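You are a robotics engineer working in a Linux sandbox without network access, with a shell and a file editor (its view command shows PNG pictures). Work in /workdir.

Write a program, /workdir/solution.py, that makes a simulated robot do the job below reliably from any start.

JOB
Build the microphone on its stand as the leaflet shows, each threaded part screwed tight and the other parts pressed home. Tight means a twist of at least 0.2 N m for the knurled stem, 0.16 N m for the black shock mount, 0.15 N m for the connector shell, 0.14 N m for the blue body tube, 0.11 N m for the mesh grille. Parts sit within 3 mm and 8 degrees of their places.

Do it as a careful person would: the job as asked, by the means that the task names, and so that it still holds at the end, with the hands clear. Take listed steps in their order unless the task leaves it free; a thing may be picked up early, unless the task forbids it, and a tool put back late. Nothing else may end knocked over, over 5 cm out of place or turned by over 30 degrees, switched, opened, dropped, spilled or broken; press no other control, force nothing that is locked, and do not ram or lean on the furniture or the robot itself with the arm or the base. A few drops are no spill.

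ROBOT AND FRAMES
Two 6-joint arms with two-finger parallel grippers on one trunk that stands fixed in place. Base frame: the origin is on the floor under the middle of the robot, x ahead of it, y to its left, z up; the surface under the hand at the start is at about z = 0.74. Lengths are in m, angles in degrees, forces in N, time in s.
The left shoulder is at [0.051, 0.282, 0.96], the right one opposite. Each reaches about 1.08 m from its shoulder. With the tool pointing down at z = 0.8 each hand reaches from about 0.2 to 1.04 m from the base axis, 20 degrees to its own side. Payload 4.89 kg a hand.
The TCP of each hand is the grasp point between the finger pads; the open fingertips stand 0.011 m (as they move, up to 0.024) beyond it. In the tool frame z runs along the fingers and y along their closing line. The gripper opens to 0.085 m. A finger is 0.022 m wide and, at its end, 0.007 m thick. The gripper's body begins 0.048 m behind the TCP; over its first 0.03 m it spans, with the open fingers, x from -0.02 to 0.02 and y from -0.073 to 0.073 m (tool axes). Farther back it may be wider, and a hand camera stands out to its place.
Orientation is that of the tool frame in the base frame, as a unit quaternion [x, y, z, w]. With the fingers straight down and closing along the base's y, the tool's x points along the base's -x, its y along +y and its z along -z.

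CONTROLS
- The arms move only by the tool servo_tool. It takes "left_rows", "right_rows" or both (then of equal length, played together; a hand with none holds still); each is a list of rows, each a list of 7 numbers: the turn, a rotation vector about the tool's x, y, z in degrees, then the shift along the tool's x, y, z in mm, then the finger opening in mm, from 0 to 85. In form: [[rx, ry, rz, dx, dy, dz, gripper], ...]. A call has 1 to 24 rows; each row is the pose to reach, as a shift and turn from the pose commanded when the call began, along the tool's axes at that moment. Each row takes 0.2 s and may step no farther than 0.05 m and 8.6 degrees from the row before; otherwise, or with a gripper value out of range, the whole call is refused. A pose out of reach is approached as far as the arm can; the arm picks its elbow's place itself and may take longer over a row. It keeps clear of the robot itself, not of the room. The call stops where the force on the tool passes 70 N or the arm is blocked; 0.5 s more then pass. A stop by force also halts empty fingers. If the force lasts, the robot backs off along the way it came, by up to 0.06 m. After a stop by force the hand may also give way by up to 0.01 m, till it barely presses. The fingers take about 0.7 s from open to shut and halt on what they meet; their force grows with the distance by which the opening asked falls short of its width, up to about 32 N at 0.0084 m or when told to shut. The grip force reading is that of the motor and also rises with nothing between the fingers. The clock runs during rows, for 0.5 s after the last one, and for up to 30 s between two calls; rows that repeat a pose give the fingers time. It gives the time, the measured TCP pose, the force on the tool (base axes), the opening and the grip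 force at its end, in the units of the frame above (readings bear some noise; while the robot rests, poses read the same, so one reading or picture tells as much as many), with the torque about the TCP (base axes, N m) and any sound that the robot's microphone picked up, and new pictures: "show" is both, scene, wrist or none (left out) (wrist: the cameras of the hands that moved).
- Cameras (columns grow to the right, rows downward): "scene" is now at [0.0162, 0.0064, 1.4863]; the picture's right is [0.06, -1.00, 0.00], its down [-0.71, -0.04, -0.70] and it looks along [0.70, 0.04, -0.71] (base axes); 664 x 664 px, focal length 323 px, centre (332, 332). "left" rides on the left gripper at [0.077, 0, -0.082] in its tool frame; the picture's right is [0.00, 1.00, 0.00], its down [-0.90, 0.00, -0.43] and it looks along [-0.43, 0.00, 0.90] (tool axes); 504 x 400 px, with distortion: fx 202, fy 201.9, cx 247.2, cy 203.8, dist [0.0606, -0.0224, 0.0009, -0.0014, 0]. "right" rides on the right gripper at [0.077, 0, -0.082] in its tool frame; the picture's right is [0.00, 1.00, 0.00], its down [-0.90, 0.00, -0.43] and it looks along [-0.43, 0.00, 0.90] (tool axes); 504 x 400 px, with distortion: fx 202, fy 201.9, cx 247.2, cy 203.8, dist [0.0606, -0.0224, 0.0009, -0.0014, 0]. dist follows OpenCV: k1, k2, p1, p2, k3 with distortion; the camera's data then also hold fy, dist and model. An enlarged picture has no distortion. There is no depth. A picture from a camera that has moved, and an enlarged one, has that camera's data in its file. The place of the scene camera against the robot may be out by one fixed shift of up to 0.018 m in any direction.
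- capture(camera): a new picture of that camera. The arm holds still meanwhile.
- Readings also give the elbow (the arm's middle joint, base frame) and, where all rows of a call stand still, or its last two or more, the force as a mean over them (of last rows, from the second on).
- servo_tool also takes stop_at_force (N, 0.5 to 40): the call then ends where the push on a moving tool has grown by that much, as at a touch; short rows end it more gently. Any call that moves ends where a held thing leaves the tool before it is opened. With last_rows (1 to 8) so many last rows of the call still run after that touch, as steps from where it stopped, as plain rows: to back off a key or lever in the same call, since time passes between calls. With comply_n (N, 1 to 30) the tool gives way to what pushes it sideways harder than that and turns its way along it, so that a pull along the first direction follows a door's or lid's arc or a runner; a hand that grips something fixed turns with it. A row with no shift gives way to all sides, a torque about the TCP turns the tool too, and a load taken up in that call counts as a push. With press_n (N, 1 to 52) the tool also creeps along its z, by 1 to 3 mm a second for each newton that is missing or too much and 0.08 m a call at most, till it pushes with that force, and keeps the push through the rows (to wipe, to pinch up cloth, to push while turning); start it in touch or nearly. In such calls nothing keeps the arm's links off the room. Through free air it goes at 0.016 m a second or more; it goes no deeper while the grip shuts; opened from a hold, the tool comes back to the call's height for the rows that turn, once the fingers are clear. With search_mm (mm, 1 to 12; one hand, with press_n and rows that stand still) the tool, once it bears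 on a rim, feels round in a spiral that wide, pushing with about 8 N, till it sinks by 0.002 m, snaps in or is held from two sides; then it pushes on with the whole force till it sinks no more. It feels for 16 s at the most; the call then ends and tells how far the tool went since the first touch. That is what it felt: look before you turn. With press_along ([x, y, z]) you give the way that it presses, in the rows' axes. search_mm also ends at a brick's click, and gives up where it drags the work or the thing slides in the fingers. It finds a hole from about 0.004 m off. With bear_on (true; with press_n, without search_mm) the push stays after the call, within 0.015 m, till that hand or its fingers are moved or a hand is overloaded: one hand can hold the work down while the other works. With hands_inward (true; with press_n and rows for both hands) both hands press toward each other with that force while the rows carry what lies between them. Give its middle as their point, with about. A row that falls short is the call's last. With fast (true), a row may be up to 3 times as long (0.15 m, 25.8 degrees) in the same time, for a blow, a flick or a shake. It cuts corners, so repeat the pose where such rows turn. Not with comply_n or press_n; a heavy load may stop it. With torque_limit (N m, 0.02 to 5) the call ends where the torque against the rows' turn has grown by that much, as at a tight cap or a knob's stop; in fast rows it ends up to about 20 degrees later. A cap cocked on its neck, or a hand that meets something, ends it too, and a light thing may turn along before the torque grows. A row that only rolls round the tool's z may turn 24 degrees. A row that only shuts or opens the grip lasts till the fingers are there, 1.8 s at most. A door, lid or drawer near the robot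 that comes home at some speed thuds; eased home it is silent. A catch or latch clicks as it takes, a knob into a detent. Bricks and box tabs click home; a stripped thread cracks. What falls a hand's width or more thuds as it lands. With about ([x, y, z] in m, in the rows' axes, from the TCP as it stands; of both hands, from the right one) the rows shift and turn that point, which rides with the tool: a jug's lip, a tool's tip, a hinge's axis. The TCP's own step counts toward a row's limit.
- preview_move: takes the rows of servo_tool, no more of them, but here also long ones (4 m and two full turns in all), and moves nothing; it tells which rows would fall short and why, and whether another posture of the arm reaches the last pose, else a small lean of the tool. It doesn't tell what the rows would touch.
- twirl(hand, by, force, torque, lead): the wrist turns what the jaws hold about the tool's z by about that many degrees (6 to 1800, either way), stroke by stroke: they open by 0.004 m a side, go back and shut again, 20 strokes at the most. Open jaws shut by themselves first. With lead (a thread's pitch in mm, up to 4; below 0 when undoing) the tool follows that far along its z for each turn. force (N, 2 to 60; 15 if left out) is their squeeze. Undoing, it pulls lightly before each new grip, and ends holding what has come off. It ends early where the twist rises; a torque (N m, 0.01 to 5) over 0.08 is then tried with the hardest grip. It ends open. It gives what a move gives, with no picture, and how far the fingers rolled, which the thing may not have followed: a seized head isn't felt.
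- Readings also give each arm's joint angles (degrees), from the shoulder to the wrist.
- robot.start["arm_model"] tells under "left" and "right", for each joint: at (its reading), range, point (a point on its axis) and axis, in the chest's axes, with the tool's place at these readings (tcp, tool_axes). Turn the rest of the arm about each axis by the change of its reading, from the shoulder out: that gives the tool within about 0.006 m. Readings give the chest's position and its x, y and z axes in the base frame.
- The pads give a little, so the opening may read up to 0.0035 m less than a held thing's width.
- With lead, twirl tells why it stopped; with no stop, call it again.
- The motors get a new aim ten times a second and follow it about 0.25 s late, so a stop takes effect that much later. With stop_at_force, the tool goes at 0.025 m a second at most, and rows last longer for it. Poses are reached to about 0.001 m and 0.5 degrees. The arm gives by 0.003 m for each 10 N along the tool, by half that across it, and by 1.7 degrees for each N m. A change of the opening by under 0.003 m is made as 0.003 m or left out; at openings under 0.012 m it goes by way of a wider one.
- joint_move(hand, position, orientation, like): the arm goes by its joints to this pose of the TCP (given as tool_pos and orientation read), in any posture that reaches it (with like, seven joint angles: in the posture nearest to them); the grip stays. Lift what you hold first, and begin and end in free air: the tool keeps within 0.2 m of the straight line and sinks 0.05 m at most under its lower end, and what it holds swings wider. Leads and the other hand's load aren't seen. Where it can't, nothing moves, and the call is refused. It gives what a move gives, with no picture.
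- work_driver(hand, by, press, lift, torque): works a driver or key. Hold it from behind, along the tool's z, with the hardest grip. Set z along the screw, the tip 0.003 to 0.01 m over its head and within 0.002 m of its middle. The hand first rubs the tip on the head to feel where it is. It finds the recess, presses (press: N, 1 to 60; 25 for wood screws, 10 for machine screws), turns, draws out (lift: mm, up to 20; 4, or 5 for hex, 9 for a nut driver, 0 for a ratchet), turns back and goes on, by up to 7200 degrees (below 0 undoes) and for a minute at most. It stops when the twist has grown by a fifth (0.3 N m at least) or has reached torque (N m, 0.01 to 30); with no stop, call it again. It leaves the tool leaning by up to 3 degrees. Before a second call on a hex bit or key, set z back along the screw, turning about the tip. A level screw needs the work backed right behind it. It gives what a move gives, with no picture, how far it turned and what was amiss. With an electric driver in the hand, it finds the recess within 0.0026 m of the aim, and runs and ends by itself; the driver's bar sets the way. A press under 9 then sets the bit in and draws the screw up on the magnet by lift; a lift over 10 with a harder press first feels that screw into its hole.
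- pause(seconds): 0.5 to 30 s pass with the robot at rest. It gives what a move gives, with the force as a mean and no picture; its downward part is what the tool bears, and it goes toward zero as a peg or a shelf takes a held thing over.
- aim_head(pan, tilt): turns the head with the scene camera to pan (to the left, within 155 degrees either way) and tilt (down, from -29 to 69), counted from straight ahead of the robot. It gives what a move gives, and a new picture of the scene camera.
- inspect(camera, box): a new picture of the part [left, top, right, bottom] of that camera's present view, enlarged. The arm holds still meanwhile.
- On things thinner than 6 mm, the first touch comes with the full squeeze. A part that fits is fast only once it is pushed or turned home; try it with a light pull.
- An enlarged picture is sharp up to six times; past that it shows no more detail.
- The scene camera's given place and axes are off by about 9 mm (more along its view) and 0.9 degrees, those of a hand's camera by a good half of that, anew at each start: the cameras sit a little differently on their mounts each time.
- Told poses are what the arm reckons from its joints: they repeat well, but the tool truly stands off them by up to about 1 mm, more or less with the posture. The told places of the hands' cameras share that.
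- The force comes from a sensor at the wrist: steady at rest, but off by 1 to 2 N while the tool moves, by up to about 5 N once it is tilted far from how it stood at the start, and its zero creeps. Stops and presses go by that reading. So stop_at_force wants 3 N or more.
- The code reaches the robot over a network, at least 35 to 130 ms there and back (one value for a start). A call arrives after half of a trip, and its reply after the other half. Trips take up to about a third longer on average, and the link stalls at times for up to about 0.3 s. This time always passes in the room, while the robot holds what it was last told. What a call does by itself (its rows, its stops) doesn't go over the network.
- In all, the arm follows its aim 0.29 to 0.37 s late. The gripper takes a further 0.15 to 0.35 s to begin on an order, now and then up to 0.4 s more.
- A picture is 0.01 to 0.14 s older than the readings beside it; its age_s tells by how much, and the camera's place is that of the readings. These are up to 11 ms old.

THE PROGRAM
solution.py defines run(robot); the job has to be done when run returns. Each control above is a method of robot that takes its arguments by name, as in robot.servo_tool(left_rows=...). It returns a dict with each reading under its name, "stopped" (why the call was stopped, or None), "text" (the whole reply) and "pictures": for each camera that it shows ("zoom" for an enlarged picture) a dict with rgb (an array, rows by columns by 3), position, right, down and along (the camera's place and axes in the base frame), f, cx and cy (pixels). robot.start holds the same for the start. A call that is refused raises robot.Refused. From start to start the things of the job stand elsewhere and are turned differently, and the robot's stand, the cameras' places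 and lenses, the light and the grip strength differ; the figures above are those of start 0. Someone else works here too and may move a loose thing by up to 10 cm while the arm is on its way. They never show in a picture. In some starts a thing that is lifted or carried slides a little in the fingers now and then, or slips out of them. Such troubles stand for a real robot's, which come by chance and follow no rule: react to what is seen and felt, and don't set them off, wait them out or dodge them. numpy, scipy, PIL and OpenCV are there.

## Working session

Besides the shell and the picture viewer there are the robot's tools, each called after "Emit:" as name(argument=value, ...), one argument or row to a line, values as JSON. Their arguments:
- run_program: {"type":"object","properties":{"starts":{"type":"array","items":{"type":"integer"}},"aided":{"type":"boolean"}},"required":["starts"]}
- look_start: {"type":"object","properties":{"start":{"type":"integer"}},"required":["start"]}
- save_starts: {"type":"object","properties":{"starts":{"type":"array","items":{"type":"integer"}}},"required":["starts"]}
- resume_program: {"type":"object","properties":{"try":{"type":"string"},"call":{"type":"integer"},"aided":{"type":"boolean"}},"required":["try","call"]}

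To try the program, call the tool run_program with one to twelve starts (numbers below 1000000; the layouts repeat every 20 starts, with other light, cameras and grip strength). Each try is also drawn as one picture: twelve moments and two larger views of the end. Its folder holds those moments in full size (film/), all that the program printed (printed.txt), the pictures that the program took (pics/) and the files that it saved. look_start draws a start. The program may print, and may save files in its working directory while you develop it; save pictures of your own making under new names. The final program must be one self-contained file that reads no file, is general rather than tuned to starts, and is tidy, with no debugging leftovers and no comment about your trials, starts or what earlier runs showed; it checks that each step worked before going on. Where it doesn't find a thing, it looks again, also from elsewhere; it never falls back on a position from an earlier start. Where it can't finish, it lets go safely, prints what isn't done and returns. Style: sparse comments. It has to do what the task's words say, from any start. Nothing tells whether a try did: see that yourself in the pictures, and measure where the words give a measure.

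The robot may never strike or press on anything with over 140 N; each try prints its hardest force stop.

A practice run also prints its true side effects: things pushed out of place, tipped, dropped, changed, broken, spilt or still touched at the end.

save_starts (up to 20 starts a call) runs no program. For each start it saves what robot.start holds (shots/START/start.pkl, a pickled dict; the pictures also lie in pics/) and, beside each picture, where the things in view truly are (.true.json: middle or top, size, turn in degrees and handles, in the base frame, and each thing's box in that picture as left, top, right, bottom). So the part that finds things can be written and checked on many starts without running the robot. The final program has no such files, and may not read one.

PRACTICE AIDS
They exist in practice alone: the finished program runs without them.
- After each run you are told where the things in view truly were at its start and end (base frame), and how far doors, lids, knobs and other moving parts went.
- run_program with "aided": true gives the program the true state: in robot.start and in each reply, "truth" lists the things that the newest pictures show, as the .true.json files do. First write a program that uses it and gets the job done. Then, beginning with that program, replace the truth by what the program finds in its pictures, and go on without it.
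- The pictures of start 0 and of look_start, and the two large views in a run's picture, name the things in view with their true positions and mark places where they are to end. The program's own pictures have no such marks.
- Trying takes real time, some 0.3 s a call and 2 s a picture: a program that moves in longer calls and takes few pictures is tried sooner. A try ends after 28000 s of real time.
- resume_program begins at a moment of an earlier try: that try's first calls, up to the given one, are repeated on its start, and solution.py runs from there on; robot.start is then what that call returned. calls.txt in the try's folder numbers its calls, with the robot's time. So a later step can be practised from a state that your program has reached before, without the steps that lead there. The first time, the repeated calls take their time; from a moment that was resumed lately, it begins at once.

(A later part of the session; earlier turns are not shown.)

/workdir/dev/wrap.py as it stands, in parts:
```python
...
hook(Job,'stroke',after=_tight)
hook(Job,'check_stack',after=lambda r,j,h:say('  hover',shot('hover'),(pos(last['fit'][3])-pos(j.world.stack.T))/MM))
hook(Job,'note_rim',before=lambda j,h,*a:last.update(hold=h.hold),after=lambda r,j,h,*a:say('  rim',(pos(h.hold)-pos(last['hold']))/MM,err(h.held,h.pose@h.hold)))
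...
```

Emit:
run_program(
  starts=[522,523,526,529,533,536],
  aided=true,
)

```text
start 522: the program ran to its end; ended at 2528 s after 1156 calls; force stops 0; side effects: studio mic screen is still touched; picture: runs/070_start522/film.png
truly, at the start (base frame, m): heavy round stand foot middle [0.486, 0.003, 0.772], turned 83.0 degrees; red rubber damper middle [0.62, 0.165, 0.757], turned -49.0 degrees; knurled stem middle [0.64, 0.092, 0.765], turned 95.0 degrees; black shock mount middle [0.498, 0.2, 0.767], turned 173.0 degrees; connector shell middle [0.677, 0.339, 0.774], turned 88.0 degrees; copper output transformer middle [0.655, 0.044, 0.764], turned 173.0 degrees; green circuit board middle [0.332, -0.357, 0.749], turned 91.0 degrees; blue body tube middle [0.421, -0.373, 0.776], turned 156.0 degrees; cream capsule deck middle [0.633, -0.185, 0.766], turned -54.0 degrees; gold microphone capsule middle [0.575, -0.356, 0.758], turned -1.0 degrees; mesh grille middle [0.64, -0.353, 0.777], turned 155.0 degrees; pop screen middle [0.428, -0.277, 0.878], turned -94.0 degrees; microphone leaflet middle [0.799, -0.002, 0.885], turned -94.0 degrees; microphone work board middle [0.638, 0.009, 0.754], turned -94.0 degrees
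truly, at the end (base frame, m): heavy round stand foot middle [0.486, 0.002, 0.772], turned 83.0 degrees; red rubber damper middle [0.486, 0.002, 0.777], turned 119.0 degrees; knurled stem middle [0.486, 0.002, 0.801], turned 63.0 degrees; black shock mount middle [0.486, 0.002, 0.826], turned -8.0 degrees; connector shell middle [0.486, 0.002, 0.847], turned 19.0 degrees; copper output transformer middle [0.648, 0.005, 0.769], turned 99.0 degrees; green circuit board middle [0.678, 0.011, 0.768], turned -82.0 degrees; blue body tube middle [0.486, 0.002, 0.897], turned 42.0 degrees; cream capsule deck middle [0.634, -0.185, 0.766], turned -54.0 degrees; gold microphone capsule middle [0.576, -0.357, 0.758], turned 0.0 degrees; mesh grille middle [0.638, -0.356, 0.777], turned -119.0 degrees; pop screen middle [0.623, -0.006, 0.931], turned -97.0 degrees; microphone leaflet middle [0.799, -0.002, 0.885], turned -94.0 degrees; microphone work board middle [0.638, 0.009, 0.754], turned -94.0 degrees
damper: dropped
mount: dropped
tube: dropped
tube: the tube is not where it was
tube: the tube slipped out of the fingers
tube: the part found no way in
pop screen: <lambda>() takes 3 positional arguments but 4 were given
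pop screen: <lambda>() takes 3 positional arguments but 4 were given
pop screen: <lambda>() takes 3 positional arguments but 4 were given
left: ['pop screen'] 1156 calls

start 523: the program ran to its end; ended at 2289 s after 1042 calls; force stops 0; side effects: studio mic screen is still touched; picture: runs/070_start523/film.png
truly, at the start (base frame, m): heavy round stand foot middle [0.51, 0.07, 0.772], turned -9.0 degrees; red rubber damper middle [0.702, 0.1, 0.757], turned -114.0 degrees; knurled stem middle [0.484, 0.395, 0.765], turned -157.0 degrees; black shock mount middle [0.601, 0.417, 0.767], turned -14.0 degrees; connector shell middle [0.665, 0.251, 0.774], turned -80.0 degrees; copper output transformer middle [0.578, 0.214, 0.764], turned 18.0 degrees; green circuit board middle [0.428, -0.075, 0.75], turned 46.0 degrees; blue body tube middle [0.596, -0.235, 0.776], turned 116.0 degrees; cream capsule deck middle [0.642, -0.17, 0.766], turned 164.0 degrees; gold microphone capsule middle [0.455, -0.171, 0.758], turned -5.0 degrees; mesh grille middle [0.733, -0.29, 0.777], turned 180.0 degrees; pop screen middle [0.513, -0.252, 0.878], turned -90.0 degrees; microphone work board middle [0.702, 0.049, 0.754], turned -90.0 degrees; microphone leaflet middle [0.864, 0.05, 0.885], turned -90.0 degrees
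truly, at the end (base frame, m): heavy round stand foot middle [0.51, 0.07, 0.772], turned -9.0 degrees; red rubber damper middle [0.51, 0.07, 0.777], turned -53.0 degrees; knurled stem middle [0.51, 0.07, 0.801], turned -163.0 degrees; black shock mount middle [0.51, 0.07, 0.826], turned 61.0 degrees; connector shell middle [0.51, 0.07, 0.847], turned -92.0 degrees; copper output transformer middle [0.51, 0.07, 0.873], turned 168.0 degrees; green circuit board middle [0.51, 0.07, 0.902], turned -10.0 degrees; blue body tube middle [0.51, 0.07, 0.897], turned 161.0 degrees; cream capsule deck middle [0.642, -0.17, 0.766], turned 164.0 degrees; gold microphone capsule middle [0.455, -0.171, 0.758], turned -4.0 degrees; mesh grille middle [0.732, -0.29, 0.777], turned 180.0 degrees; pop screen middle [0.49, -0.065, 0.932], turned 170.0 degrees; microphone work board middle [0.702, 0.049, 0.754], turned -90.0 degrees
damper: dropped
damper: the damper has moved
damper: the damper is not where it was
stem: the stem slipped out of the fingers
transformer: dropped
pop screen: <lambda>() takes 3 positional arguments but 4 were given
pop screen: <lambda>() takes 3 positional arguments but 4 were given
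pop screen: <lambda>() takes 3 positional arguments but 4 were given
left: ['pop screen'] 1042 calls

start 526: the program ran to its end; ended at 884 s after 351 calls; force stops 0; side effects: none; picture: runs/070_start526/film.png
truly, at the start (base frame, m): heavy round stand foot middle [0.535, -0.111, 0.772], turned -91.0 degrees; red rubber damper middle [0.355, -0.042, 0.757], turned -47.0 degrees; knurled stem middle [0.406, -0.153, 0.765], turned -15.0 degrees; black shock mount middle [0.557, 0.249, 0.767], turned -153.0 degrees; connector shell middle [0.56, 0.101, 0.774], turned 109.0 degrees; copper output transformer middle [0.652, 0.168, 0.764], turned 79.0 degrees; green circuit board middle [0.646, -0.273, 0.757], turned 80.0 degrees; blue body tube middle [0.363, -0.364, 0.776], turned -20.0 degrees; cream capsule deck middle [0.503, -0.446, 0.766], turned 56.0 degrees; gold microphone capsule middle [0.562, -0.318, 0.758], turned 17.0 degrees; mesh grille middle [0.459, -0.293, 0.777], turned 62.0 degrees; pop screen middle [0.415, -0.408, 0.878], turned -91.0 degrees; microphone leaflet middle [0.772, -0.115, 0.885], turned -91.0 degrees; microphone work board middle [0.61, -0.112, 0.754], turned -91.0 degrees
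truly, at the end (base frame, m): heavy round stand foot middle [0.535, -0.111, 0.772], turned -91.0 degrees; red rubber damper middle [0.535, -0.11, 0.777], turned -65.0 degrees; knurled stem middle [0.473, -0.11, 0.807], turned 25.0 degrees; black shock mount middle [0.557, 0.249, 0.767], turned -153.0 degrees; connector shell middle [0.56, 0.101, 0.774], turned 109.0 degrees; copper output transformer middle [0.652, 0.168, 0.764], turned 79.0 degrees; green circuit board middle [0.646, -0.273, 0.757], turned 80.0 degrees; blue body tube middle [0.365, -0.359, 0.776], turned 68.0 degrees; cream capsule deck middle [0.503, -0.446, 0.766], turned 56.0 degrees; gold microphone capsule middle [0.562, -0.318, 0.758], turned 17.0 degrees; mesh grille middle [0.456, -0.291, 0.777], turned 148.0 degrees; pop screen middle [0.415, -0.408, 0.878], turned -91.0 degrees; microphone work board middle [0.61, -0.112, 0.754], turned -91.0 degrees; microphone leaflet middle [0.772, -0.115, 0.885], turned -91.0 degrees
stem: dropped
stem: the stem is not where it was
stem: the stem is not where it was
left: ['stem', 'mount', 'shell', 'transformer', 'circuit board', 'tube', 'pop screen'] 351 calls

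start 529: the program ran to its end; ended at 2174 s after 961 calls; force stops 0; side effects: studio mic screen is still touched; picture: runs/070_start529/film.png
truly, at the start (base frame, m): heavy round stand foot middle [0.623, 0.04, 0.772], turned -90.0 degrees; red rubber damper middle [0.661, 0.375, 0.757], turned 102.0 degrees; knurled stem middle [0.453, 0.341, 0.765], turned 165.0 degrees; black shock mount middle [0.505, 0.251, 0.767], turned -74.0 degrees; connector shell middle [0.457, 0.141, 0.774], turned -76.0 degrees; copper output transformer middle [0.756, 0.299, 0.764], turned -141.0 degrees; green circuit board middle [0.585, -0.333, 0.757], turned -25.0 degrees; blue body tube middle [0.711, -0.282, 0.776], turned 50.0 degrees; cream capsule deck middle [0.457, -0.274, 0.766], turned 87.0 degrees; gold microphone capsule middle [0.474, -0.334, 0.758], turned -173.0 degrees; mesh grille middle [0.57, -0.186, 0.777], turned 126.0 degrees; pop screen middle [0.508, -0.26, 0.878], turned -90.0 degrees; microphone work board middle [0.698, 0.04, 0.754], turned -90.0 degrees; microphone leaflet middle [0.86, 0.04, 0.885], turned -90.0 degrees
truly, at the end (base frame, m): heavy round stand foot middle [0.623, 0.04, 0.772], turned -90.0 degrees; red rubber damper middle [0.624, 0.04, 0.777], turned -26.0 degrees; knurled stem middle [0.623, 0.04, 0.801], turned 121.0 degrees; black shock mount middle [0.623, 0.04, 0.826], turned -21.0 degrees; connector shell middle [0.623, 0.04, 0.847], turned -97.0 degrees; copper output transformer middle [0.623, 0.04, 0.873], turned -92.0 degrees; green circuit board middle [0.623, 0.04, 0.902], turned 89.0 degrees; blue body tube middle [0.623, 0.04, 0.897], turned -107.0 degrees; cream capsule deck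 middle [0.457, -0.274, 0.766], turned 87.0 degrees; gold microphone capsule middle [0.473, -0.333, 0.758], turned -173.0 degrees; mesh grille middle [0.567, -0.189, 0.777], turned -148.0 degrees; pop screen middle [0.486, 0.04, 0.938], turned 89.0 degrees; microphone work board middle [0.698, 0.04, 0.754], turned -90.0 degrees; microphone leaflet middle [0.86, 0.04, 0.885], turned -90.0 degrees
damper: dropped
shell: dropped
circuit board: dropped
pop screen: <lambda>() takes 3 positional arguments but 4 were given
pop screen: <lambda>() takes 3 positional arguments but 4 were given
pop screen: <lambda>() takes 3 positional arguments but 4 were given
left: ['pop screen'] 961 calls

start 533: the program ran to its end; ended at 1997 s after 823 calls; force stops 0; side effects: none; picture: runs/070_start533/film.png
truly, at the start (base frame, m): heavy round stand foot middle [0.614, 0.048, 0.772], turned -108.0 degrees; red rubber damper middle [0.499, 0.218, 0.757], turned -79.0 degrees; knurled stem middle [0.591, 0.386, 0.765], turned -140.0 degrees; black shock mount middle [0.479, 0.394, 0.767], turned -28.0 degrees; connector shell middle [0.605, 0.323, 0.774], turned 118.0 degrees; copper output transformer middle [0.683, 0.342, 0.764], turned 63.0 degrees; green circuit board middle [0.449, -0.083, 0.757], turned -118.0 degrees; blue body tube middle [0.621, -0.32, 0.776], turned -143.0 degrees; cream capsule deck middle [0.559, -0.191, 0.766], turned -102.0 degrees; gold microphone capsule middle [0.417, -0.179, 0.758], turned 96.0 degrees; mesh grille middle [0.651, -0.182, 0.777], turned -123.0 degrees; pop screen middle [0.479, -0.265, 0.878], turned -90.0 degrees; microphone leaflet middle [0.828, 0.037, 0.885], turned -90.0 degrees; microphone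 work board middle [0.666, 0.036, 0.754], turned -90.0 degrees
truly, at the end (base frame, m): heavy round stand foot middle [0.614, 0.048, 0.772], turned -108.0 degrees; red rubber damper middle [0.614, 0.048, 0.777], turned -112.0 degrees; knurled stem middle [0.614, 0.048, 0.801], turned 120.0 degrees; black shock mount middle [0.614, 0.048, 0.826], turned 27.0 degrees; connector shell middle [0.614, 0.048, 0.847], turned 87.0 degrees; copper output transformer middle [0.614, 0.048, 0.873], turned 75.0 degrees; green circuit board middle [0.654, -0.038, 0.769], turned -132.0 degrees; blue body tube middle [0.618, -0.317, 0.776], turned 132.0 degrees; cream capsule deck middle [0.559, -0.191, 0.766], turned -102.0 degrees; gold microphone capsule middle [0.417, -0.179, 0.758], turned 96.0 degrees; mesh grille middle [0.465, 0.114, 0.788], turned 99.0 degrees; pop screen middle [0.479, -0.265, 0.878], turned -90.0 degrees; microphone work board middle [0.666, 0.036, 0.754], turned -90.0 degrees; microphone leaflet middle [0.828, 0.037, 0.885], turned -90.0 degrees
stem: something is in the way of the fingers at the stem
mount: the mount slipped out of the fingers
shell: dropped
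shell: the shell slipped out of the fingers
circuit board: dropped
circuit board: the circuit board has moved
left: ['circuit board', 'tube', 'pop screen'] 823 calls

start 536: the program ran to its end; ended at 1282 s after 482 calls; force stops 0; side effects: studio mic shell on the floor; picture: runs/070_start536/film.png
truly, at the start (base frame, m): heavy round stand foot middle [0.404, -0.019, 0.772], turned -2.0 degrees; red rubber damper middle [0.449, 0.131, 0.757], turned 68.0 degrees; knurled stem middle [0.575, 0.119, 0.765], turned -80.0 degrees; black shock mount middle [0.384, 0.295, 0.767], turned -90.0 degrees; connector shell middle [0.558, 0.019, 0.774], turned -114.0 degrees; copper output transformer middle [0.511, 0.32, 0.764], turned 154.0 degrees; green circuit board middle [0.397, -0.149, 0.757], turned 133.0 degrees; blue body tube middle [0.424, -0.275, 0.776], turned 102.0 degrees; cream capsule deck middle [0.316, -0.32, 0.766], turned 15.0 degrees; gold microphone capsule middle [0.344, -0.143, 0.758], turned -172.0 degrees; mesh grille middle [0.523, -0.42, 0.777], turned -22.0 degrees; pop screen middle [0.373, -0.342, 0.878], turned -92.0 degrees; microphone leaflet middle [0.735, -0.054, 0.885], turned -92.0 degrees; microphone work board middle [0.573, -0.048, 0.754], turned -92.0 degrees
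truly, at the end (base frame, m): heavy round stand foot middle [0.404, -0.019, 0.772], turned -2.0 degrees; red rubber damper middle [0.405, -0.019, 0.777], turned 67.0 degrees; knurled stem middle [0.404, -0.019, 0.801], turned 23.0 degrees; black shock mount middle [0.404, -0.019, 0.826], turned -95.0 degrees; connector shell middle [0.272, -0.695, 0.024], turned 129.0 degrees; copper output transformer middle [0.511, 0.32, 0.764], turned 154.0 degrees; green circuit board middle [0.397, -0.149, 0.757], turned 133.0 degrees; blue body tube middle [0.42, -0.275, 0.776], turned 176.0 degrees; cream capsule deck middle [0.316, -0.32, 0.766], turned 15.0 degrees; gold microphone capsule middle [0.344, -0.142, 0.758], turned -171.0 degrees; mesh grille middle [0.643, -0.391, 0.788], turned 110.0 degrees; pop screen middle [0.373, -0.342, 0.878], turned -92.0 degrees; microphone work board middle [0.573, -0.048, 0.754], turned -92.0 degrees; microphone leaflet middle [0.735, -0.054, 0.885], turned -92.0 degrees
stem: dropped
shell: dropped
shell: the shell is not where it was
left: ['shell', 'transformer', 'circuit board', 'tube', 'pop screen'] 482 calls
```

```bash
cd /workdir/runs; sed -i "s/hook(Job,'check_stack',after=lambda r,j,h:/hook(Job,'check_stack',after=lambda r,j,h,*a:/" ../dev/wrap.py; awk '/===== transformer/{p=1} /===== pop/{p=0} p' 070_start522/log.txt | cut -c1-170 | awk '!/hop/ || (n++%5==0)'
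```

```text
 531  1244 ===== transformer cpu 116
 538  1257 stack left m[0.57 0.61] err [ 0.14 -0.18] yaw -0.1
 538  1257 foot left err [ 0.14 -0.18] yaw -0.1
 545  1270 stack left m[0.57 0.59] err [ 0.22 -0.13] yaw -0.1
 552  1282 sight left transformer m[0.66 0.61] [1.08 1.08] err [ 0.8  -0.35  0.25] tilt 0/0 yaw 0.4
 560  1294 took transformer w33.1 f 27.8 marks 570 err [ 0.84 -0.35 -0.75] tilt 0/0 yaw 0.4
 564  1304   hover m[0.63] [ 0.27  0.23 -0.  ]
 566  1305   hold 0.34/0.34 err [-0.35  0.14 -0.36] tilt 0/0 yaw 0.1
 574  1317   hop [-0.5  -0.36  0.  ] S [-0.8 -1.2  0.1]
 575  1319  . servo {'press_n': 20.0} ['heard: snap']  z134.7 F [-6.6, 2.4, 15.2] tz -0.01 j6 35.1 w33.1
 579  1326  . servo {'press_n': 26}   z131.4 F [-5.0, 5.6, 25.1] tz 0.06 j6 35.4 w33.1
 590  1345 upright transformer m[0.55 0.59] err [ 0.42 -0.06  1.14] tilt 0/0 yaw 1.7 over seat [0.21 0.59]
 590  1345 ===== circuit board cpu 122
 599  1368 sight right circuit board m[0.72 0.63] [1.08 1.6 ] err [ 1.08 -0.21 -0.01] tilt 92/92 yaw 0.5
 599  1368 shift circuit board right cost 7.9 lean 22->70 tilt 0 w30 to [ 0.53 -0.12]
 607  1386 took circuit board w30.0 f 29.8 marks 909 err [ 0.33  0.79 -0.01] tilt 92/93 yaw -0.5
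 612  1399   hold 0.48/0.48 err [-0.16  0.42  0.56] tilt 0/1 yaw -0.1
 626  1426 stack right m[0.62 0.59] err [ 0.33 -0.37] yaw 0.2
 626  1426 foot right err [ 0.33 -0.37] yaw 0.2
 633  1440 stack right m[0.55 0.6 ] err [ 0.22 -0.41] yaw -0.2
 640  1453 sight right circuit board m[0.6  0.64] [1.04 1.04] err [-0.05 -0.12  0.5 ] tilt 0/0 yaw 0.3
 648  1468 took circuit board w1.6 f 23.3 marks 621 err [-0.09 -0.18 -0.5 ] tilt 0/0 yaw 0.1
 652  1476   hover m[0.61] [ 0.07  0.14 -0.  ]
 654  1477   hold 0.52/0.52 err [ 0.86 -0.57  3.2 ] tilt 0/0 yaw 0.5
 663  1491  . servo {'press_n': 20.0} ['heard: snap']  z186.6 F [-2.5, -1.2, 20.0] tz 0.02 j6 -51.0 w1.6
 667  1499  . servo {'press_n': 26}   z186.5 F [-2.5, -3.0, 26.3] tz 0.02 j6 -50.9 w1.6
 669  1503  . servo {'press_n': 34}   z184.7 F [-3.7, -1.8, 32.3] tz 0.01 j6 -51.1 w1.6
 680  1523 upright circuit board m[0.6 0.6] err [ 0.28 -0.21  0.36] tilt 0/0 yaw 0.6 over seat [0.21 0.16]
 680  1523 ===== tube cpu 137
 687  1535 stack right m[0.53 0.56] err [ 0.2  -0.29] yaw 0.0
 694  1550 sight right tube m[0.58 0.5 ] [0.8 0.8] err [0.2  0.25 0.4 ] tilt 0/0
 702  1562 took tube w46.8 f 27.7 marks 2343 err [-0.    0.28 -0.4 ] tilt 0/0
 705  1572 DROP tube at [ -26.44 -107.42   73.4 ]
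 707  1575 !! in fail dropped ['fail']
 715  1580    grille err [3.5  2.5  0.25] tilt 90/90
 715  1580 surveyed; missing []
 722  1599 sight left tube m[0.78 0.65] [1.47 1.69] err [ 0.09  0.09 -0.1 ] tilt 90/90
 722  1599 shift tube left cost 2.3 lean 40->50 tilt 0 w48 to [0.61 0.11]
 730  1626 took tube w47.5 f 27.6 marks 714 err [ 0.15  0.13 -0.1 ] tilt 90/90
 735  1636   SLID 0.61/0.64 [-0.31  0.   -0.26] 0.0 err [ 0.13 -0.3   0.09] tilt 0/0
 749  1662 stack left m[0.53 0.53] err [ 0.19 -0.28] yaw 0.1
 756  1676 !! in sight the tube is not where it was ['sight', 'lose']
 764  1682   find tube 6 0.42 err [ 21.46   2.05 -19.1 ] tilt 90/0 at [0.64 0.04]
 764  1682    grille err [3.5  2.5  0.25] tilt 90/90
 764  1682 surveyed; missing []
 771  1704 stack left m[0.54 0.51] err [ 0.08 -0.19] yaw -0.1
 778  1718 sight left tube m[0.58 0.57] [0.96 0.96] err [ 0.43 -0.04  0.4 ] tilt 0/0
 786  1730 took tube w48.0 f 29.4 marks 2427 err [ 0.8   0.81 -0.5 ] tilt 0/0
 788  1736  . STOP stopped in row 9 (left hand): the held thing left the tool; the commanded pose is now the measured one [-0.1, -1.0, 0.0]
 788  1736 !! in fail the tube slipped out of the fingers ['fail']
 796  1740   find tube 6 0.81 err [ 1.28 -0.21  0.4 ] tilt 0/0 at [0.59 0.03]
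 796  1740    grille err [3.5  2.5  0.25] tilt 90/90
 796  1740 surveyed; missing []
 804  1764 stack left m[0.53 0.52] err [ 0.28 -0.12] yaw -1.1
 811  1777 sight left tube m[0.62 0.58] [0.87 0.87] err [0.74 0.11 0.4 ] tilt 0/0
 819  1789 took tube w46.4 f 25.9 marks 2268 err [ 0.98  0.85 -0.5 ] tilt 0/0
 823  1797   hover m[0.71] [0.02 0.14 0.  ]
 825  1799   hold 0.62/0.62 err [ 0.31 -0.21  0.2 ] tilt 0/0
 839  1825   hop [ 0.21 -0.27  0.3 ] S [-0.4 -0.9  0.9]
 849  1846   hop [ 0.1  -0.22  0.3 ] S [-0.2  0.   0.6]
 859  1866   hop [-0.02 -0.31  0.4 ] S [0.2 0.1 1.2]
 869  1886   hop [-0.05 -0.24  0.4 ] S [-0.8 -1.   0.2]
 879  1905   hop [-0.37 -0.38  0.4 ] S [ 0.4 -1.1  0.5]
 889  1926   hop [-0.43  0.07  0.5 ] S [ 1.3 -1.3  1. ]
 899  1946   hop [-0.41 -0.14  0.4 ] S [ 1.7 -1.5  0.7]
 909  1968   hop [-0.17 -0.03  0.41] S [ 0.8 -1.7  1.4]
 919  1988   hop [-0.28  0.25  0.4 ] S [-0.1 -1.3  0.7]
 921  1993 !! in fail the part found no way in ['fail']
 923  2002  . servo  ['heard: pop, thud']  z104.7 F [-0.6, -1.3, 0.7] tz -0.02 j6 73.8 w46.4
 925  2003   SLID 0.13/0.19 [-0.1  0.   9.6] 0.0 err [ 9.24 10.76 -9.  ] tilt 0/33
 940  2020    grille err [3.5  2.5  0.25] tilt 90/90
 940  2020 surveyed; missing []
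 947  2039 sight left tube m[0.74 0.65] [1.53 1.68] err [ 0.71  0.09 -0.1 ] tilt 90/90
 947  2039 shift tube left cost 2.3 lean 40->50 tilt 0 w48 to [0.62 0.09]
 955  2063 took tube w47.3 f 28.3 marks 714 err [ 0.26  0.37 -1.2 ] tilt 90/90
 960  2074   SLID 0.68/0.70 [-0.31  0.   -0.26] 0.0 err [0.21 1.19 0.42] tilt 0/0
 974  2101 stack left m[0.44 0.46] err [0.22 0.81] yaw -0.2
 981  2115 sight left tube m[0.59 0.56] [0.89 0.89] err [0.52 0.14 0.4 ] tilt 0/0
 989  2127 took tube w46.4 f 25.5 marks 2256 err [ 0.21 -0.11  0.5 ] tilt 0/0
 993  2136   hover m[0.63] [ 0.07 -0.14  0.  ]
 995  2137   hold 0.64/0.64 err [0.46 0.14 0.3 ] tilt 0/0
1005  2154   SLID 0.61/0.64 [ 0.   0.  -0.4] 0.0 err [ 1.01 -0.32  0.6 ] tilt 0/0
1023  2254  . servo {'torque_limit': 0.16}   z181.8 F [0.1, -0.2, 0.4] tz 0.0 j6 51.9 w46.4
1027  2266  . servo {'torque_limit': 0.16}   z181.7 F [-0.6, -0.6, 0.7] tz -0.01 j6 51.6 w47.3
1031  2275  . servo {'torque_limit': 0.16}  stopped in row 10  z182.0 F [0.0, -1.5, 0.6] tz -0.23 j6 111.1 w48.0
1035  2284  . servo {'torque_limit': 0.36}  stopped in row 15  z182.2 F [-0.5, -1.0, 0.6] tz -0.11 j6 136.3 w48.0
1039  2290  . servo {'torque_limit': 0.36}  stopped in row 3 ( z182.3 F [0.1, -1.2, 0.3] tz -0.06 j6 147.8 w46.4
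1051  2311 upright tube m[0.54 0.55] err [0.24 0.59 0.09] tilt 0/0 over seat [ 0.22 -0.31]
```

```bash
cd /workdir; wc -l src/*.py; cat src/i_job.py
```

```text
   119 src/a_geom.py
   122 src/b_arm.py
   124 src/c_shapes.py
    88 src/d_parts.py
   323 src/e_vision.py
   260 src/f_hand.py
   387 src/g_world.py
   208 src/h_plan.py
   463 src/i_job.py
  2094 total
# ---------------------------------------------------------------- the job

SQUEEZE = 0.011
LEAD = 1.0
STROKE = 120


class Job:
    def __init__(self, robot):
        self.world, self.todo = World(robot), list(JOINTS)

    def do(self):
        self.world.begin()
        while self.todo:
            self.insist(self.todo[0])
            self.todo.pop(0)

    def insist(self, joint):
        for attempt in range(9):
            try:
                if attempt:
                    self.let_go(keep=POP)
                    self.world.survey()
                self.secure()
                return self.build_in(joint)
            except Exception as trouble:
                print(f"{joint.name}: {trouble}")
            if len(self.world.things[joint.name].refuted) > 4:
                raise Trouble(f"the {joint.name} can't be found")
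        raise Trouble(f"the {joint.name} would not go in")

    def secure(self):
        """Moves the parts that lie so near the board's edge that they could fall."""
        world = self.world
        for thing in sorted(world.known(), key=world.runway):
            for _ in range(5):
                if thing.moves or world.runway(thing) >= 0.03:
                    break
                if move := best_move(world, thing):
                    self.carry_out(move)
                elif thing.seen_by is None:
                    world.sight(world.hands_for(thing.centre())[0], thing)

    def seat(self, joint, height=None):
        return self.world.stack.T @ pose(seat_of(joint.name, joint.seat if height is None else height))

    def over_seat(self, joint, T):
        """How far a pose of the part lies beside its seat, and above it."""
        offset = pos(T) - pos(self.seat(joint))
        return norm(offset[:2]), offset[2]

    def build_in(self, joint):
        world, part = self.world, self.world.things[joint.name]
        if world.stack.T is None:
            raise Trouble("the foot is nowhere to be seen")
        if hand := next((hand for hand in world.hands if hand.held is part), None):
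            world.sight_foot(hand.other)
            hand.other.park()
        else:
            hand, grasp = self.prepare(joint, part)
            self.take(hand, part, grasp)
        beside, above = self.over_seat(joint, hand.pose @ hand.hold)
        snapped = False
        if beside > 3 * MM or above > (joint.inside - joint.seat) * MM:
            self.lift(hand)
            snapped = self.mate(hand, joint)
        sure = self.screw(hand, joint) if joint.twist else self.push_home(hand, joint) or snapped
        if joint.name == POP and not sure:
            self.note_rim(hand, joint)
            if not hand.feel(shifted(hand.aim, EZ * 0.016), 0.7 * MM):
                raise Trouble("the blade did not snap in")
        self.release(hand, part, self.seat(joint, joint.rest))
        self.verify(hand, joint, part, (4 if sure else 2) * MM)
        world.stack.add(part.name, inv(world.stack.T) @ self.seat(joint))
        del world.things[part.name]

    def prepare(self, joint, part):
        """Gets the part to stand where it can be taken from above; returns the hand and the grasp."""
        world, turned = self.world, not joint.keyed
        for _ in range(24):
            if part.T is None:
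                part.T = self.seat(joint, joint.rest)
            hand, grasp = self.from_above(joint, part)
            if hand is None and part.seen_by is None:
                self.sight_part(world.hands_for(part.centre())[0], part)
            elif hand is None:
                self.carry_out(self.next_move(joint, part))
            elif not turned:
                world.sight_foot(hand)
                turned, world.stack.seen_by = True, None
            elif world.stack.seen_by is not hand:
                point = pos(self.seat(joint, joint.rim))
                world.sight_stack(hand, world.look(hand, point, 0.05))
            elif part.seen_by is not hand:
                self.sight_part(hand, part)
            else:
                return hand, grasp
        raise Trouble(f"the {part.name} can't be got ready")

    def sight_part(self, hand, part):
        if self.world.on_stack(part) or (part.name == POP and part.tilt < 20):
            self.sight_upright(hand, part)
        else:
            self.world.sight(hand, part)

    def sight_upright(self, hand, part):
        """Measures a part that sticks in something."""
        world, others = self.world, self.world.placed(part)
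        top = part.hull[:, 2].max()
        radius = min(part.reach, 0.05)
        point = apply(part.T, EZ[None] * max(top - radius, top / 2))[0]
        views = world.look(hand, point, radius + 0.025, 2, 0.05 + min(radius, top / 2), part)
        start, found = part.T, []
        for aside, lean in ((0, FIXED), (8, 3))[not world.on_stack(part):]:
            shifts = np.concatenate([grid(aside * MM, aside * MM, 2 * MM) + EZ * z * MM for z in range(-8, 13, 2)])
            search(views, part, start[None], shifts, 2 * MM, others, grain=int(part.reach / radius * 12))
            for span in (4 * MM, 2 * MM, MM):
                match = fit(views, part, [0.5 + aside / 3] * 2 + [3, lean, lean, 3], span, others)
            found.append((np.mean(match) + 0.1 * (aside == 0), part.T))
        match, part.T = max(found, key=lambda find: find[0])
        if match < 0.3:
            part.lose()
        part.seen_by = hand

    def top_grasps(self, part):
        ignore = (self.world.stack,) * bool(self.world.on_stack(part))
        for hand in self.world.hands_for(part.centre(), part.seen_by):
            yield from ((hand, grasp) for grasp in feasible(hand, part, seating_grasps(part), ignore))

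    def from_above(self, joint, part):
        """A hand and an upright grasp that serve both to take the part and to set it in."""
        seats = part.T[None] if self.world.on_stack(part) and joint.twist else None
        return next(((hand, grasp) for hand, grasp in self.top_grasps(part)
                     if self.seat_for(hand, joint, inv(grasp.T), seats) is not None), (None, None))

    def next_move(self, joint, part):
        """The next move toward building a part in: of the part itself, or of another that is in the way."""
        world, move = self.world, None
        if any(self.top_grasps(part)):
            move = clearing_move(world, pos(self.seat(joint)), part)
        move = move or freeing_move(world, part)
        if move is None:
            raise Trouble(f"no hand can get at the {part.name}")
        return move

    def seat_for(self, hand, joint, hold, seats=None):
        """The part's seat, turned so that the hand has the most room there."""
        if seats is None:
            seats = self.seat(joint) @ pose(R=turn(EZ, np.arange(0, 360, 180.0 if joint.keyed else 15.0)))
        tools, ignore = seats @ inv(hold), (self.world.things[joint.name], self.world.stack)[:1 + (joint.name != POP)]
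        moves = [shifted(tools, EZ * rise) for rise in (0, 0.04, 0.09)]
        moves += [tools @ pose(R=turn(EZ, roll)) for roll in range(20, STROKE + 21, 30) if joint.twist]
        held, hand.held = hand.held, None
        room = np.min([hand.clearance(T, min(joint.width * MM + 0.02, WIDEST), ignore) for T in moves], axis=0)
        room[np.abs(hand.chain.inverse(moves[-1])[0] - hand.chain.inverse(tools)[0]).max(axis=-1) > 180] = 0
        hand.held = held
        costs = hand.effort(tools) + hand.distrust(tools) - 200 * np.minimum(room, 0.012)
        return seats[np.where(room > 0, costs, np.inf).argmin()] if room.max() > 0 else None

    def take(self, hand, part, grasp):
        T = part.T @ grasp.T
        hand.travel(T @ pose([0, 0, -APPROACH]), grasp.opening)
        hand.settle(hand.aim)
        part.seen_by = None
        if hand.feel(T, 4 * MM) and gap(hand.pose, T)[0] > 2.5 * MM:
            hand.fail(f"something is in the way of the fingers at the {part.name}")
        hand.rest()
        hold = squared(inv(hand.pose) @ part.T, inv(grasp.T), part)
        hand.grip(grasp.width - SQUEEZE)
        if not -6 * MM < hand.width - grasp.width < 2.5 * MM:
            hand.fail(f"the fingers did not get hold of the {part.name}")
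        view, T = self.hold_view(hand, part, hold), hand.pose @ hold
        shifts = np.outer(np.arange(-14, 15) * MM, unit(np.cross(axis_of(hand.pose, 1), EZ)))
        scores = rate(view, part, T[None], shifts, MM, view.blockers + self.world.placed(part), 16)[0]
        if scores.max() > scores[norm(shifts) < 3.5 * MM].max() + 0.15:
            raise Trouble(f"the {part.name} has moved")
        hand.held, hand.hold, part.T = part, hold, None
        hand.imprint, hand.down = view.imprint(part, T), -EZ @ rot(hand.pose)

    def lift(self, hand):
        if hand.feel(shifted(hand.aim, EZ * 0.03), 3 * MM, 12):
            hand.fail(f"the {hand.held.name} doesn't come free")

    @staticmethod
    def hold_view(hand, part, hold):
        return hand.picture(part.centre(hand.pose @ hold), min(part.reach + 0.015, 0.06))

    def check_hold(self, hand, touched=False):
        """Takes note if the part has slid in the fingers, or turned after a touch; tells by what angle it turned."""
        if len(hand.imprint[0]) < 30 or (hand.held.name == POP and by_the_ring(hand.hold)):
            return 0
        view, down = self.hold_view(hand, hand.held, hand.hold), -EZ @ rot(hand.pose)
        ways = unit(np.linspace(hand.down, down, 1 + 2 * (angle_between(hand.down, down) > 15)) * [1, 0, 1])
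        slides = (np.arange(-10 if touched else -2, 41)[:, None, None] * 0.4 * MM * ways).reshape(-1, 3)
        angles = 2.4 * np.sinh(np.linspace(-3, 3, 41)) if touched else np.zeros(1)
        pads = pose([0, 0, fingertip(hand.width) - 0.01])
        turned = pads @ pose(R=turn(EY, angles)) @ inv(pads) @ hand.hold
        scores = np.array([view.likeness(hand.imprint, hand.pose @ shifted(T, slides)) for T in turned])
        if not touched:
            shifts = slides @ rot(hand.pose).T
            scores += 0.4 * rate(view, hand.held, hand.pose @ turned, shifts, MM, view.blockers, 30)
        scores -= 0.05 * np.tanh(2 * np.abs(angles))[:, None] + 0.002 * np.abs(angles)[:, None]
        scores -= 0.03 * np.tanh(norm(slides) / MM) + 0.003 * norm(slides) / MM
        i, j = np.unravel_index(scores.argmax(), scores.shape)
        hand.hold, hand.down = shifted(turned[i], slides[j]), down
        if not touched:
            hand.imprint = view.imprint(hand.held, hand.pose @ hand.hold)
        return abs(angles[i])

    @staticmethod
    def check_ring(hand):
        """Takes note if the pop screen's ring has slid far through the fingers, which shows only at the blade."""
        held = hand.pose @ hand.hold
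        starts = shifted(held, np.outer(np.arange(-3, 4) * MM, axis_of(held, 1)))
        slides = np.outer(np.arange(-4, 41) * MM, rot(hand.pose) @ hand.down)
        scores = rate(hand.picture(pos(held) + EZ * 0.02, 0.05), Thing("blade"), starts, slides, MM, grain=50).max(axis=0)
        if scores.max() > scores[norm(slides) < 5 * MM].max() + 0.1:
            hand.hold = inv(hand.pose) @ shifted(held, slides[scores.argmax()])

    def check_stack(self, hand, tolerance=2.5 * MM):
        """Makes sure, with the part over it, that the stand hasn't been moved."""
        stack, T = self.world.stack, self.world.stack.T
        view = hand.picture(pos(T) + EZ * 0.03, 0.11)
        others = self.world.placed(stack) + hand.held.placed(hand.pose @ hand.hold)
        before = fit([view], stack, [FIXED] * 6, MM, others)[0]
        search([view], stack, T[None], grid(0.03, 0.03, 2 * MM), 2 * MM, others, grain=30)
        match = fit([view], stack, [3, 3, FIXED, FIXED, FIXED, 1], 3 * MM, others)[0]
        moved, stack.T = gap(stack.T, T)[0], T
        if max(before, match) < 0.2 or (moved > tolerance and match > before + 0.08):
            raise Trouble("the stand has been moved")

    def carry_out(self, move):
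        """Moves a thing as planned, or first has a close look at it, after which the plan may change."""
        hand, thing = move.hand, move.thing
        if thing.seen_by is not hand:
            return self.sight_part(hand, thing)
        thing.moves += abs(thing.tilt - angle_between(axis_of(move.goal), EZ)) < 45
        self.take(hand, thing, move.grasp)
        self.lift(hand)
        self.put_down(hand, move.goal)

    def put_down(self, hand, goal):
        planned = goal @ inv(hand.hold)
        hand.travel(shifted(planned, EZ * 0.025))
        self.check_hold(hand)
        T = goal @ inv(hand.hold)
        hand.line(shifted(T, EZ * 0.02))
        if not hand.feel(shifted(T, EZ * 3 * MM), 3 * MM):
            hand.feel(shifted(T, -EZ * (4 * MM + max(0, pos(T)[2] - pos(planned)[2]))), 0.7 * MM, 4)
        self.release(hand, hand.held, goal)

    def release(self, hand, part, T):
        hand.held = None
        hand.grip(max(hand.opening, hand.width + 0.012 * (hand.opening < hand.width - MM)))
        hand.rest(0.8)
        part.T, part.seen_by = T, None
        hand.line(hand.aim @ pose([0, 0, -APPROACH]), 0.008)

    def mate(self, hand, joint):
        """Brings the held part over its seat and feels for the way in: touch, rise, shift a little, touch again.

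        Tells whether the part has snapped home already."""
        seat = self.seat_for(hand, joint, hand.hold)
        if seat is None:
            raise Trouble("the hand has no room over the stand")
        rim, depth = shifted(seat, EZ * (joint.rim - joint.seat) * MM), (joint.rim - joint.inside) * MM

        def over(offset):
            return shifted(rim @ inv(hand.hold), offset)

        def where():
            return pos(hand.pose @ hand.hold) - pos(rim)

        def check():
            nonlocal doubt
            if joint.name == POP and -3 * MM < where()[2] < 0.02:
                self.note_rim(hand, joint, doubt)
                doubt = -EZ
            elif self.check_hold(hand, touched=True) > 3:
                raise Trouble("the part has turned in the fingers")

        doubt = -EZ
        if joint.name == POP:
            doubt = self.see_blade(hand, over(EZ * 0.025), -axis_of(self.world.stack.T, 1))
            hand.travel(over(EZ * 0.025))
        else:
            hand.travel(over(EZ * (BOARD + self.world.stack.hull[:, 2].max() - pos(rim)[2] + 0.02)))
            self.check_stack(hand)
            self.check_hold(hand)
        if hand.feel(over(EZ * 0.014), 4 * MM):
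            check()
            raise Trouble("the part met something above its place")
        hand.settle(over(EZ * 0.012))
        hand.rest()
        bias, field = where() * [1, 1, 0], grid(4 * MM, 4 * MM, 0.1 * MM)
        belief = 1 / (1 + (norm(field) / (0.8 * MM)) ** 2) ** 2
        hand.feel(over(EZ * 3 * MM - bias), 2 * MM)
        for count in range(45):
            if where()[2] > (4.5 if count == 0 else 1.2) * MM or (count == 1 and joint.name == POP):
                check()
            if where()[2] > 4.5 * MM:
                raise Trouble("the part met something above its place")
            guess = field[ndimage.gaussian_filter(belief.reshape(81, 81), 3).argmax()]
            T = over(guess - bias + EZ * (1.5 * MM + max(where()[2], 0) * (count > 0)))
            hand.servo([shifted(hand.aim, EZ * max(0, pos(T)[2] - pos(hand.aim)[2])),
                        shifted(T, np.array([1.5, -1.5, 1]) * MM), T])
            hand.touch(-EZ * (where()[2] + depth + 1.5 * MM), 0.3 * MM, 3.5)
            landed = where()
            if landed[2] > -depth and joint.nudge and hand.press(joint.nudge * (1 + count / 40)):
                return True
            if where()[2] < -depth:
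                check()
            if where()[2] < -depth:
                return False
            bias += (landed - guess) * [1, 1, 0] / (count + 2)
            away = norm((field - landed)[:, :2]) / MM
            belief *= 1 - 0.9 / (1 + np.exp(np.minimum((away - 0.4) / 0.05, 50)))
            if landed[2] < -2.2 * MM:
                belief *= 0.1 + np.exp(-(away / 0.7) ** 2)
        hand.fail("the part found no way in")

    def see_blade(self, hand, T, outward):
        """Measures the far end of the pop screen against the foot, from a pose beside it.

        Returns the line along which its place is still in doubt."""
        poses = shifted(T, 0.075 * turn(EZ, np.array([0, 40, -40, 80, -80])) @ outward)
        hand.travel(poses[np.minimum(hand.clearance(poses), 0.015).argmax()])
        self.check_stack(hand, 5 * MM)
        check = self.check_ring if by_the_ring(hand.hold) else self.check_hold
        check(hand)
        stack, held = self.world.stack, hand.pose @ hand.hold
        blade, foot = Thing("blade"), Thing("foot")
        others = stack.placed()[len(foot.pieces):] + hand.held.placed(held)[len(blade.pieces):]
        roll = FIXED if by_the_ring(hand.hold) else 6
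        for thing, start, point, radius, play, spin in ((blade, held, pos(held) + EZ * 0.02, 0.03, 6, roll),
                                                        (foot, stack.T, pos(stack.T) + 0.05 * outward, 0.07, 4, FIXED)):
            views, starts = [hand.picture(point, radius)], start @ pose(R=turn(EZ, np.arange(-3, 4) * spin))
            search(views, thing, starts, grid(play * MM, play * MM, MM), MM, others, grain=50)
            for span in (2 * MM, MM):
                match = fit(views, thing, [play, play, FIXED, FIXED, FIXED, spin], span, others)[0]
            thing.T = thing.T if match > 0.3 else start
        hand.hold = inv(hand.pose) @ shifted(blade.T, pos(stack.T) - pos(foot.T))
        hand.imprint = (apply(inv(hand.pose @ hand.hold) @ held, hand.imprint[0]), *hand.imprint[1:])
        return -EZ if blade.T is held else pos(blade.T) - pos(hand.pose @ CAMERA)

    def note_rim(self, hand, joint, way=-EZ):
        """Shifts the pop screen's reckoned place in the hand along a line, so that its blade bears on the socket."""
        held = hand.pose @ hand.hold
        above = pos(held)[2] - pos(self.seat(joint, joint.rim))[2]
        hand.hold = inv(hand.pose) @ shifted(held, -above * way / way[2])

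    def above_seat(self, hand, joint):
        return self.over_seat(joint, hand.pose @ hand.hold)[1]

    def push_home(self, hand, joint):
        """Tells whether the part was heard to snap in."""
        hand.feel(shifted(hand.aim, -EZ * max(self.above_seat(hand, joint) + MM, MM)), MM)
        snapped = hand.heard("snap")
        for force in (joint.push, joint.push + 8):
            snapped |= hand.press(force, 10)
            if snapped or self.above_seat(hand, joint) < 0.5 * MM:
                break
        return snapped

    def screw(self, hand, joint):
        """Runs the thread down and tightens it; tells whether it took as many turns as it should."""
        hand.feel(shifted(hand.aim, -EZ * max(self.above_seat(hand, joint) - MM, MM)), 0.7 * MM, 4)
        slid = pos(hand.hold)[2] - joint.tips * MM - fingertip(joint.width * MM)
        part, start, hand.held, turned, firm = hand.held, rot(hand.pose), None, 0, 0
        part.T = self.seat(joint, joint.rest)
        for stroke in range(7):
            rolled, resisted = hand.twirl(STROKE, LEAD)
            self.roll_back(hand, start, max(slid, 0) * (stroke == 0))
            turned += rolled
            if resisted:
                break
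        for _ in range(20):
            # A quick stroke springs back from the thread's end, so the last strokes are slow ones.
            slow = resisted
            rolled, resisted = self.stroke(hand, joint, *((1, joint.twist) if slow else (4, 0.16)))
            turned += rolled
            firm = firm + (1 + slow) * resisted if slow or resisted else 0
            if slow and firm >= 4:
                return turned > 800
        raise Trouble("the thread did not get tight")

    @staticmethod
    def roll_back(hand, R, sink=0.0):
        T = pose(pos(hand.aim) - EZ * sink, R)
        hand.servo(between(hand.aim, T, int(gap(hand.aim, T)[1] / 8) + 1))

    def stroke(self, hand, joint, step, torque):
        """Turns with the hardest grip; returns the angle turned and whether the torque was reached."""
        start, opening = rot(hand.aim), hand.opening
        hand.grip(joint.width * MM - SQUEEZE)
        reached = hand.servo(hand.aim @ pose(R=turn(EZ, np.arange(1, 25.0) * step)), torque_limit=torque)
        rolled = norm(rotvec(start.T @ rot(hand.aim)))
        hand.grip(opening)
        self.roll_back(hand, start)
        return rolled, reached

    def verify(self, hand, joint, part, tolerance):
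        part.T = self.seat(joint)
        self.sight_upright(hand, part)
        beside, above = self.over_seat(joint, part.T)
        if beside > 3 * MM or not -4 * MM < above < tolerance or part.tilt > 5:
            raise Trouble(f"it sits {beside / MM:.1f} mm beside and {above / MM:.1f} mm above its place")
        self.world.stack.seen_by = None

    def let_go(self, keep=None):
        """Puts down what a hand holds and gets the fingers clear."""
        for hand in self.world.hands:
            if hand.held is None:
                if gap(hand.aim, hand.home)[0] > 0.01 and hand.clearance(hand.aim[None])[0] < 0.01:
                    hand.grip(hand.width + 0.008)
                    hand.feel(hand.aim @ pose([0, 0, -APPROACH]), 4 * MM, 10)
            elif hand.feel(shifted(hand.aim, EZ * 0.03), 3 * MM, 12):
                self.release(hand, hand.held, hand.pose @ hand.hold)
            elif hand.held.name != keep:
                self.put_down(hand, self.resting_place(hand))

    def resting_place(self, hand):
        part, grasp = hand.held, Grasp(inv(hand.hold), hand.width, hand.width + 0.012, 0)
        if part.name == POP and by_the_ring(hand.hold):
            return self.world.holder()
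        part.T, hand.held = hand.pose @ hand.hold, None
        moves = [plan_move(hand, part, [grasp], *goals_for(self.world, part, tilt))
                 for tilt in [0] * (part.name != POP) + list(STANCES[part.name])]
        hand.held, part.T = part, None
        if not any(moves):
            raise Trouble(f"there is no place to put the {part.name} down")
        return next(filter(None, moves)).goal


def by_the_ring(hold):
    """Whether the pop screen is held by its ring's faces rather than by its stick."""
    return abs(hold[1, 1]) > 0.7


def squared(hold, planned, part):
    """The part's pose in the hand once the pads have centred it."""
    if len(GRIPS[part.name]) and GRIPS[part.name][0][0] is None and abs(axis_of(planned)[1]) < 0.5:
        R = swing(axis_of(hold), axis_of(hold) * [1, 0, 1]) @ rot(hold)
    else:
        line = EY @ rot(planned)
        R = swing(rot(hold) @ line, EY) @ rot(hold)
    contact = apply(inv(planned), np.array([[0, 0, fingertip(0.03) - 0.008]]))[0]
    p = apply(hold, contact[None])[0] * [1, 0, 1]
    return pose(p - R @ contact, R)


def run(robot):
    job = Job(robot)
    try:
        job.do()
    except Exception as trouble:
        print(f"Stopped: {trouble}. Not built in: {', '.join(joint.name for joint in job.todo)}.")
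    try:
        job.let_go()
        for hand in job.world.hands:
            hand.park()
    except Exception as trouble:
        print(f"The hands are not clear: {trouble}.")
```

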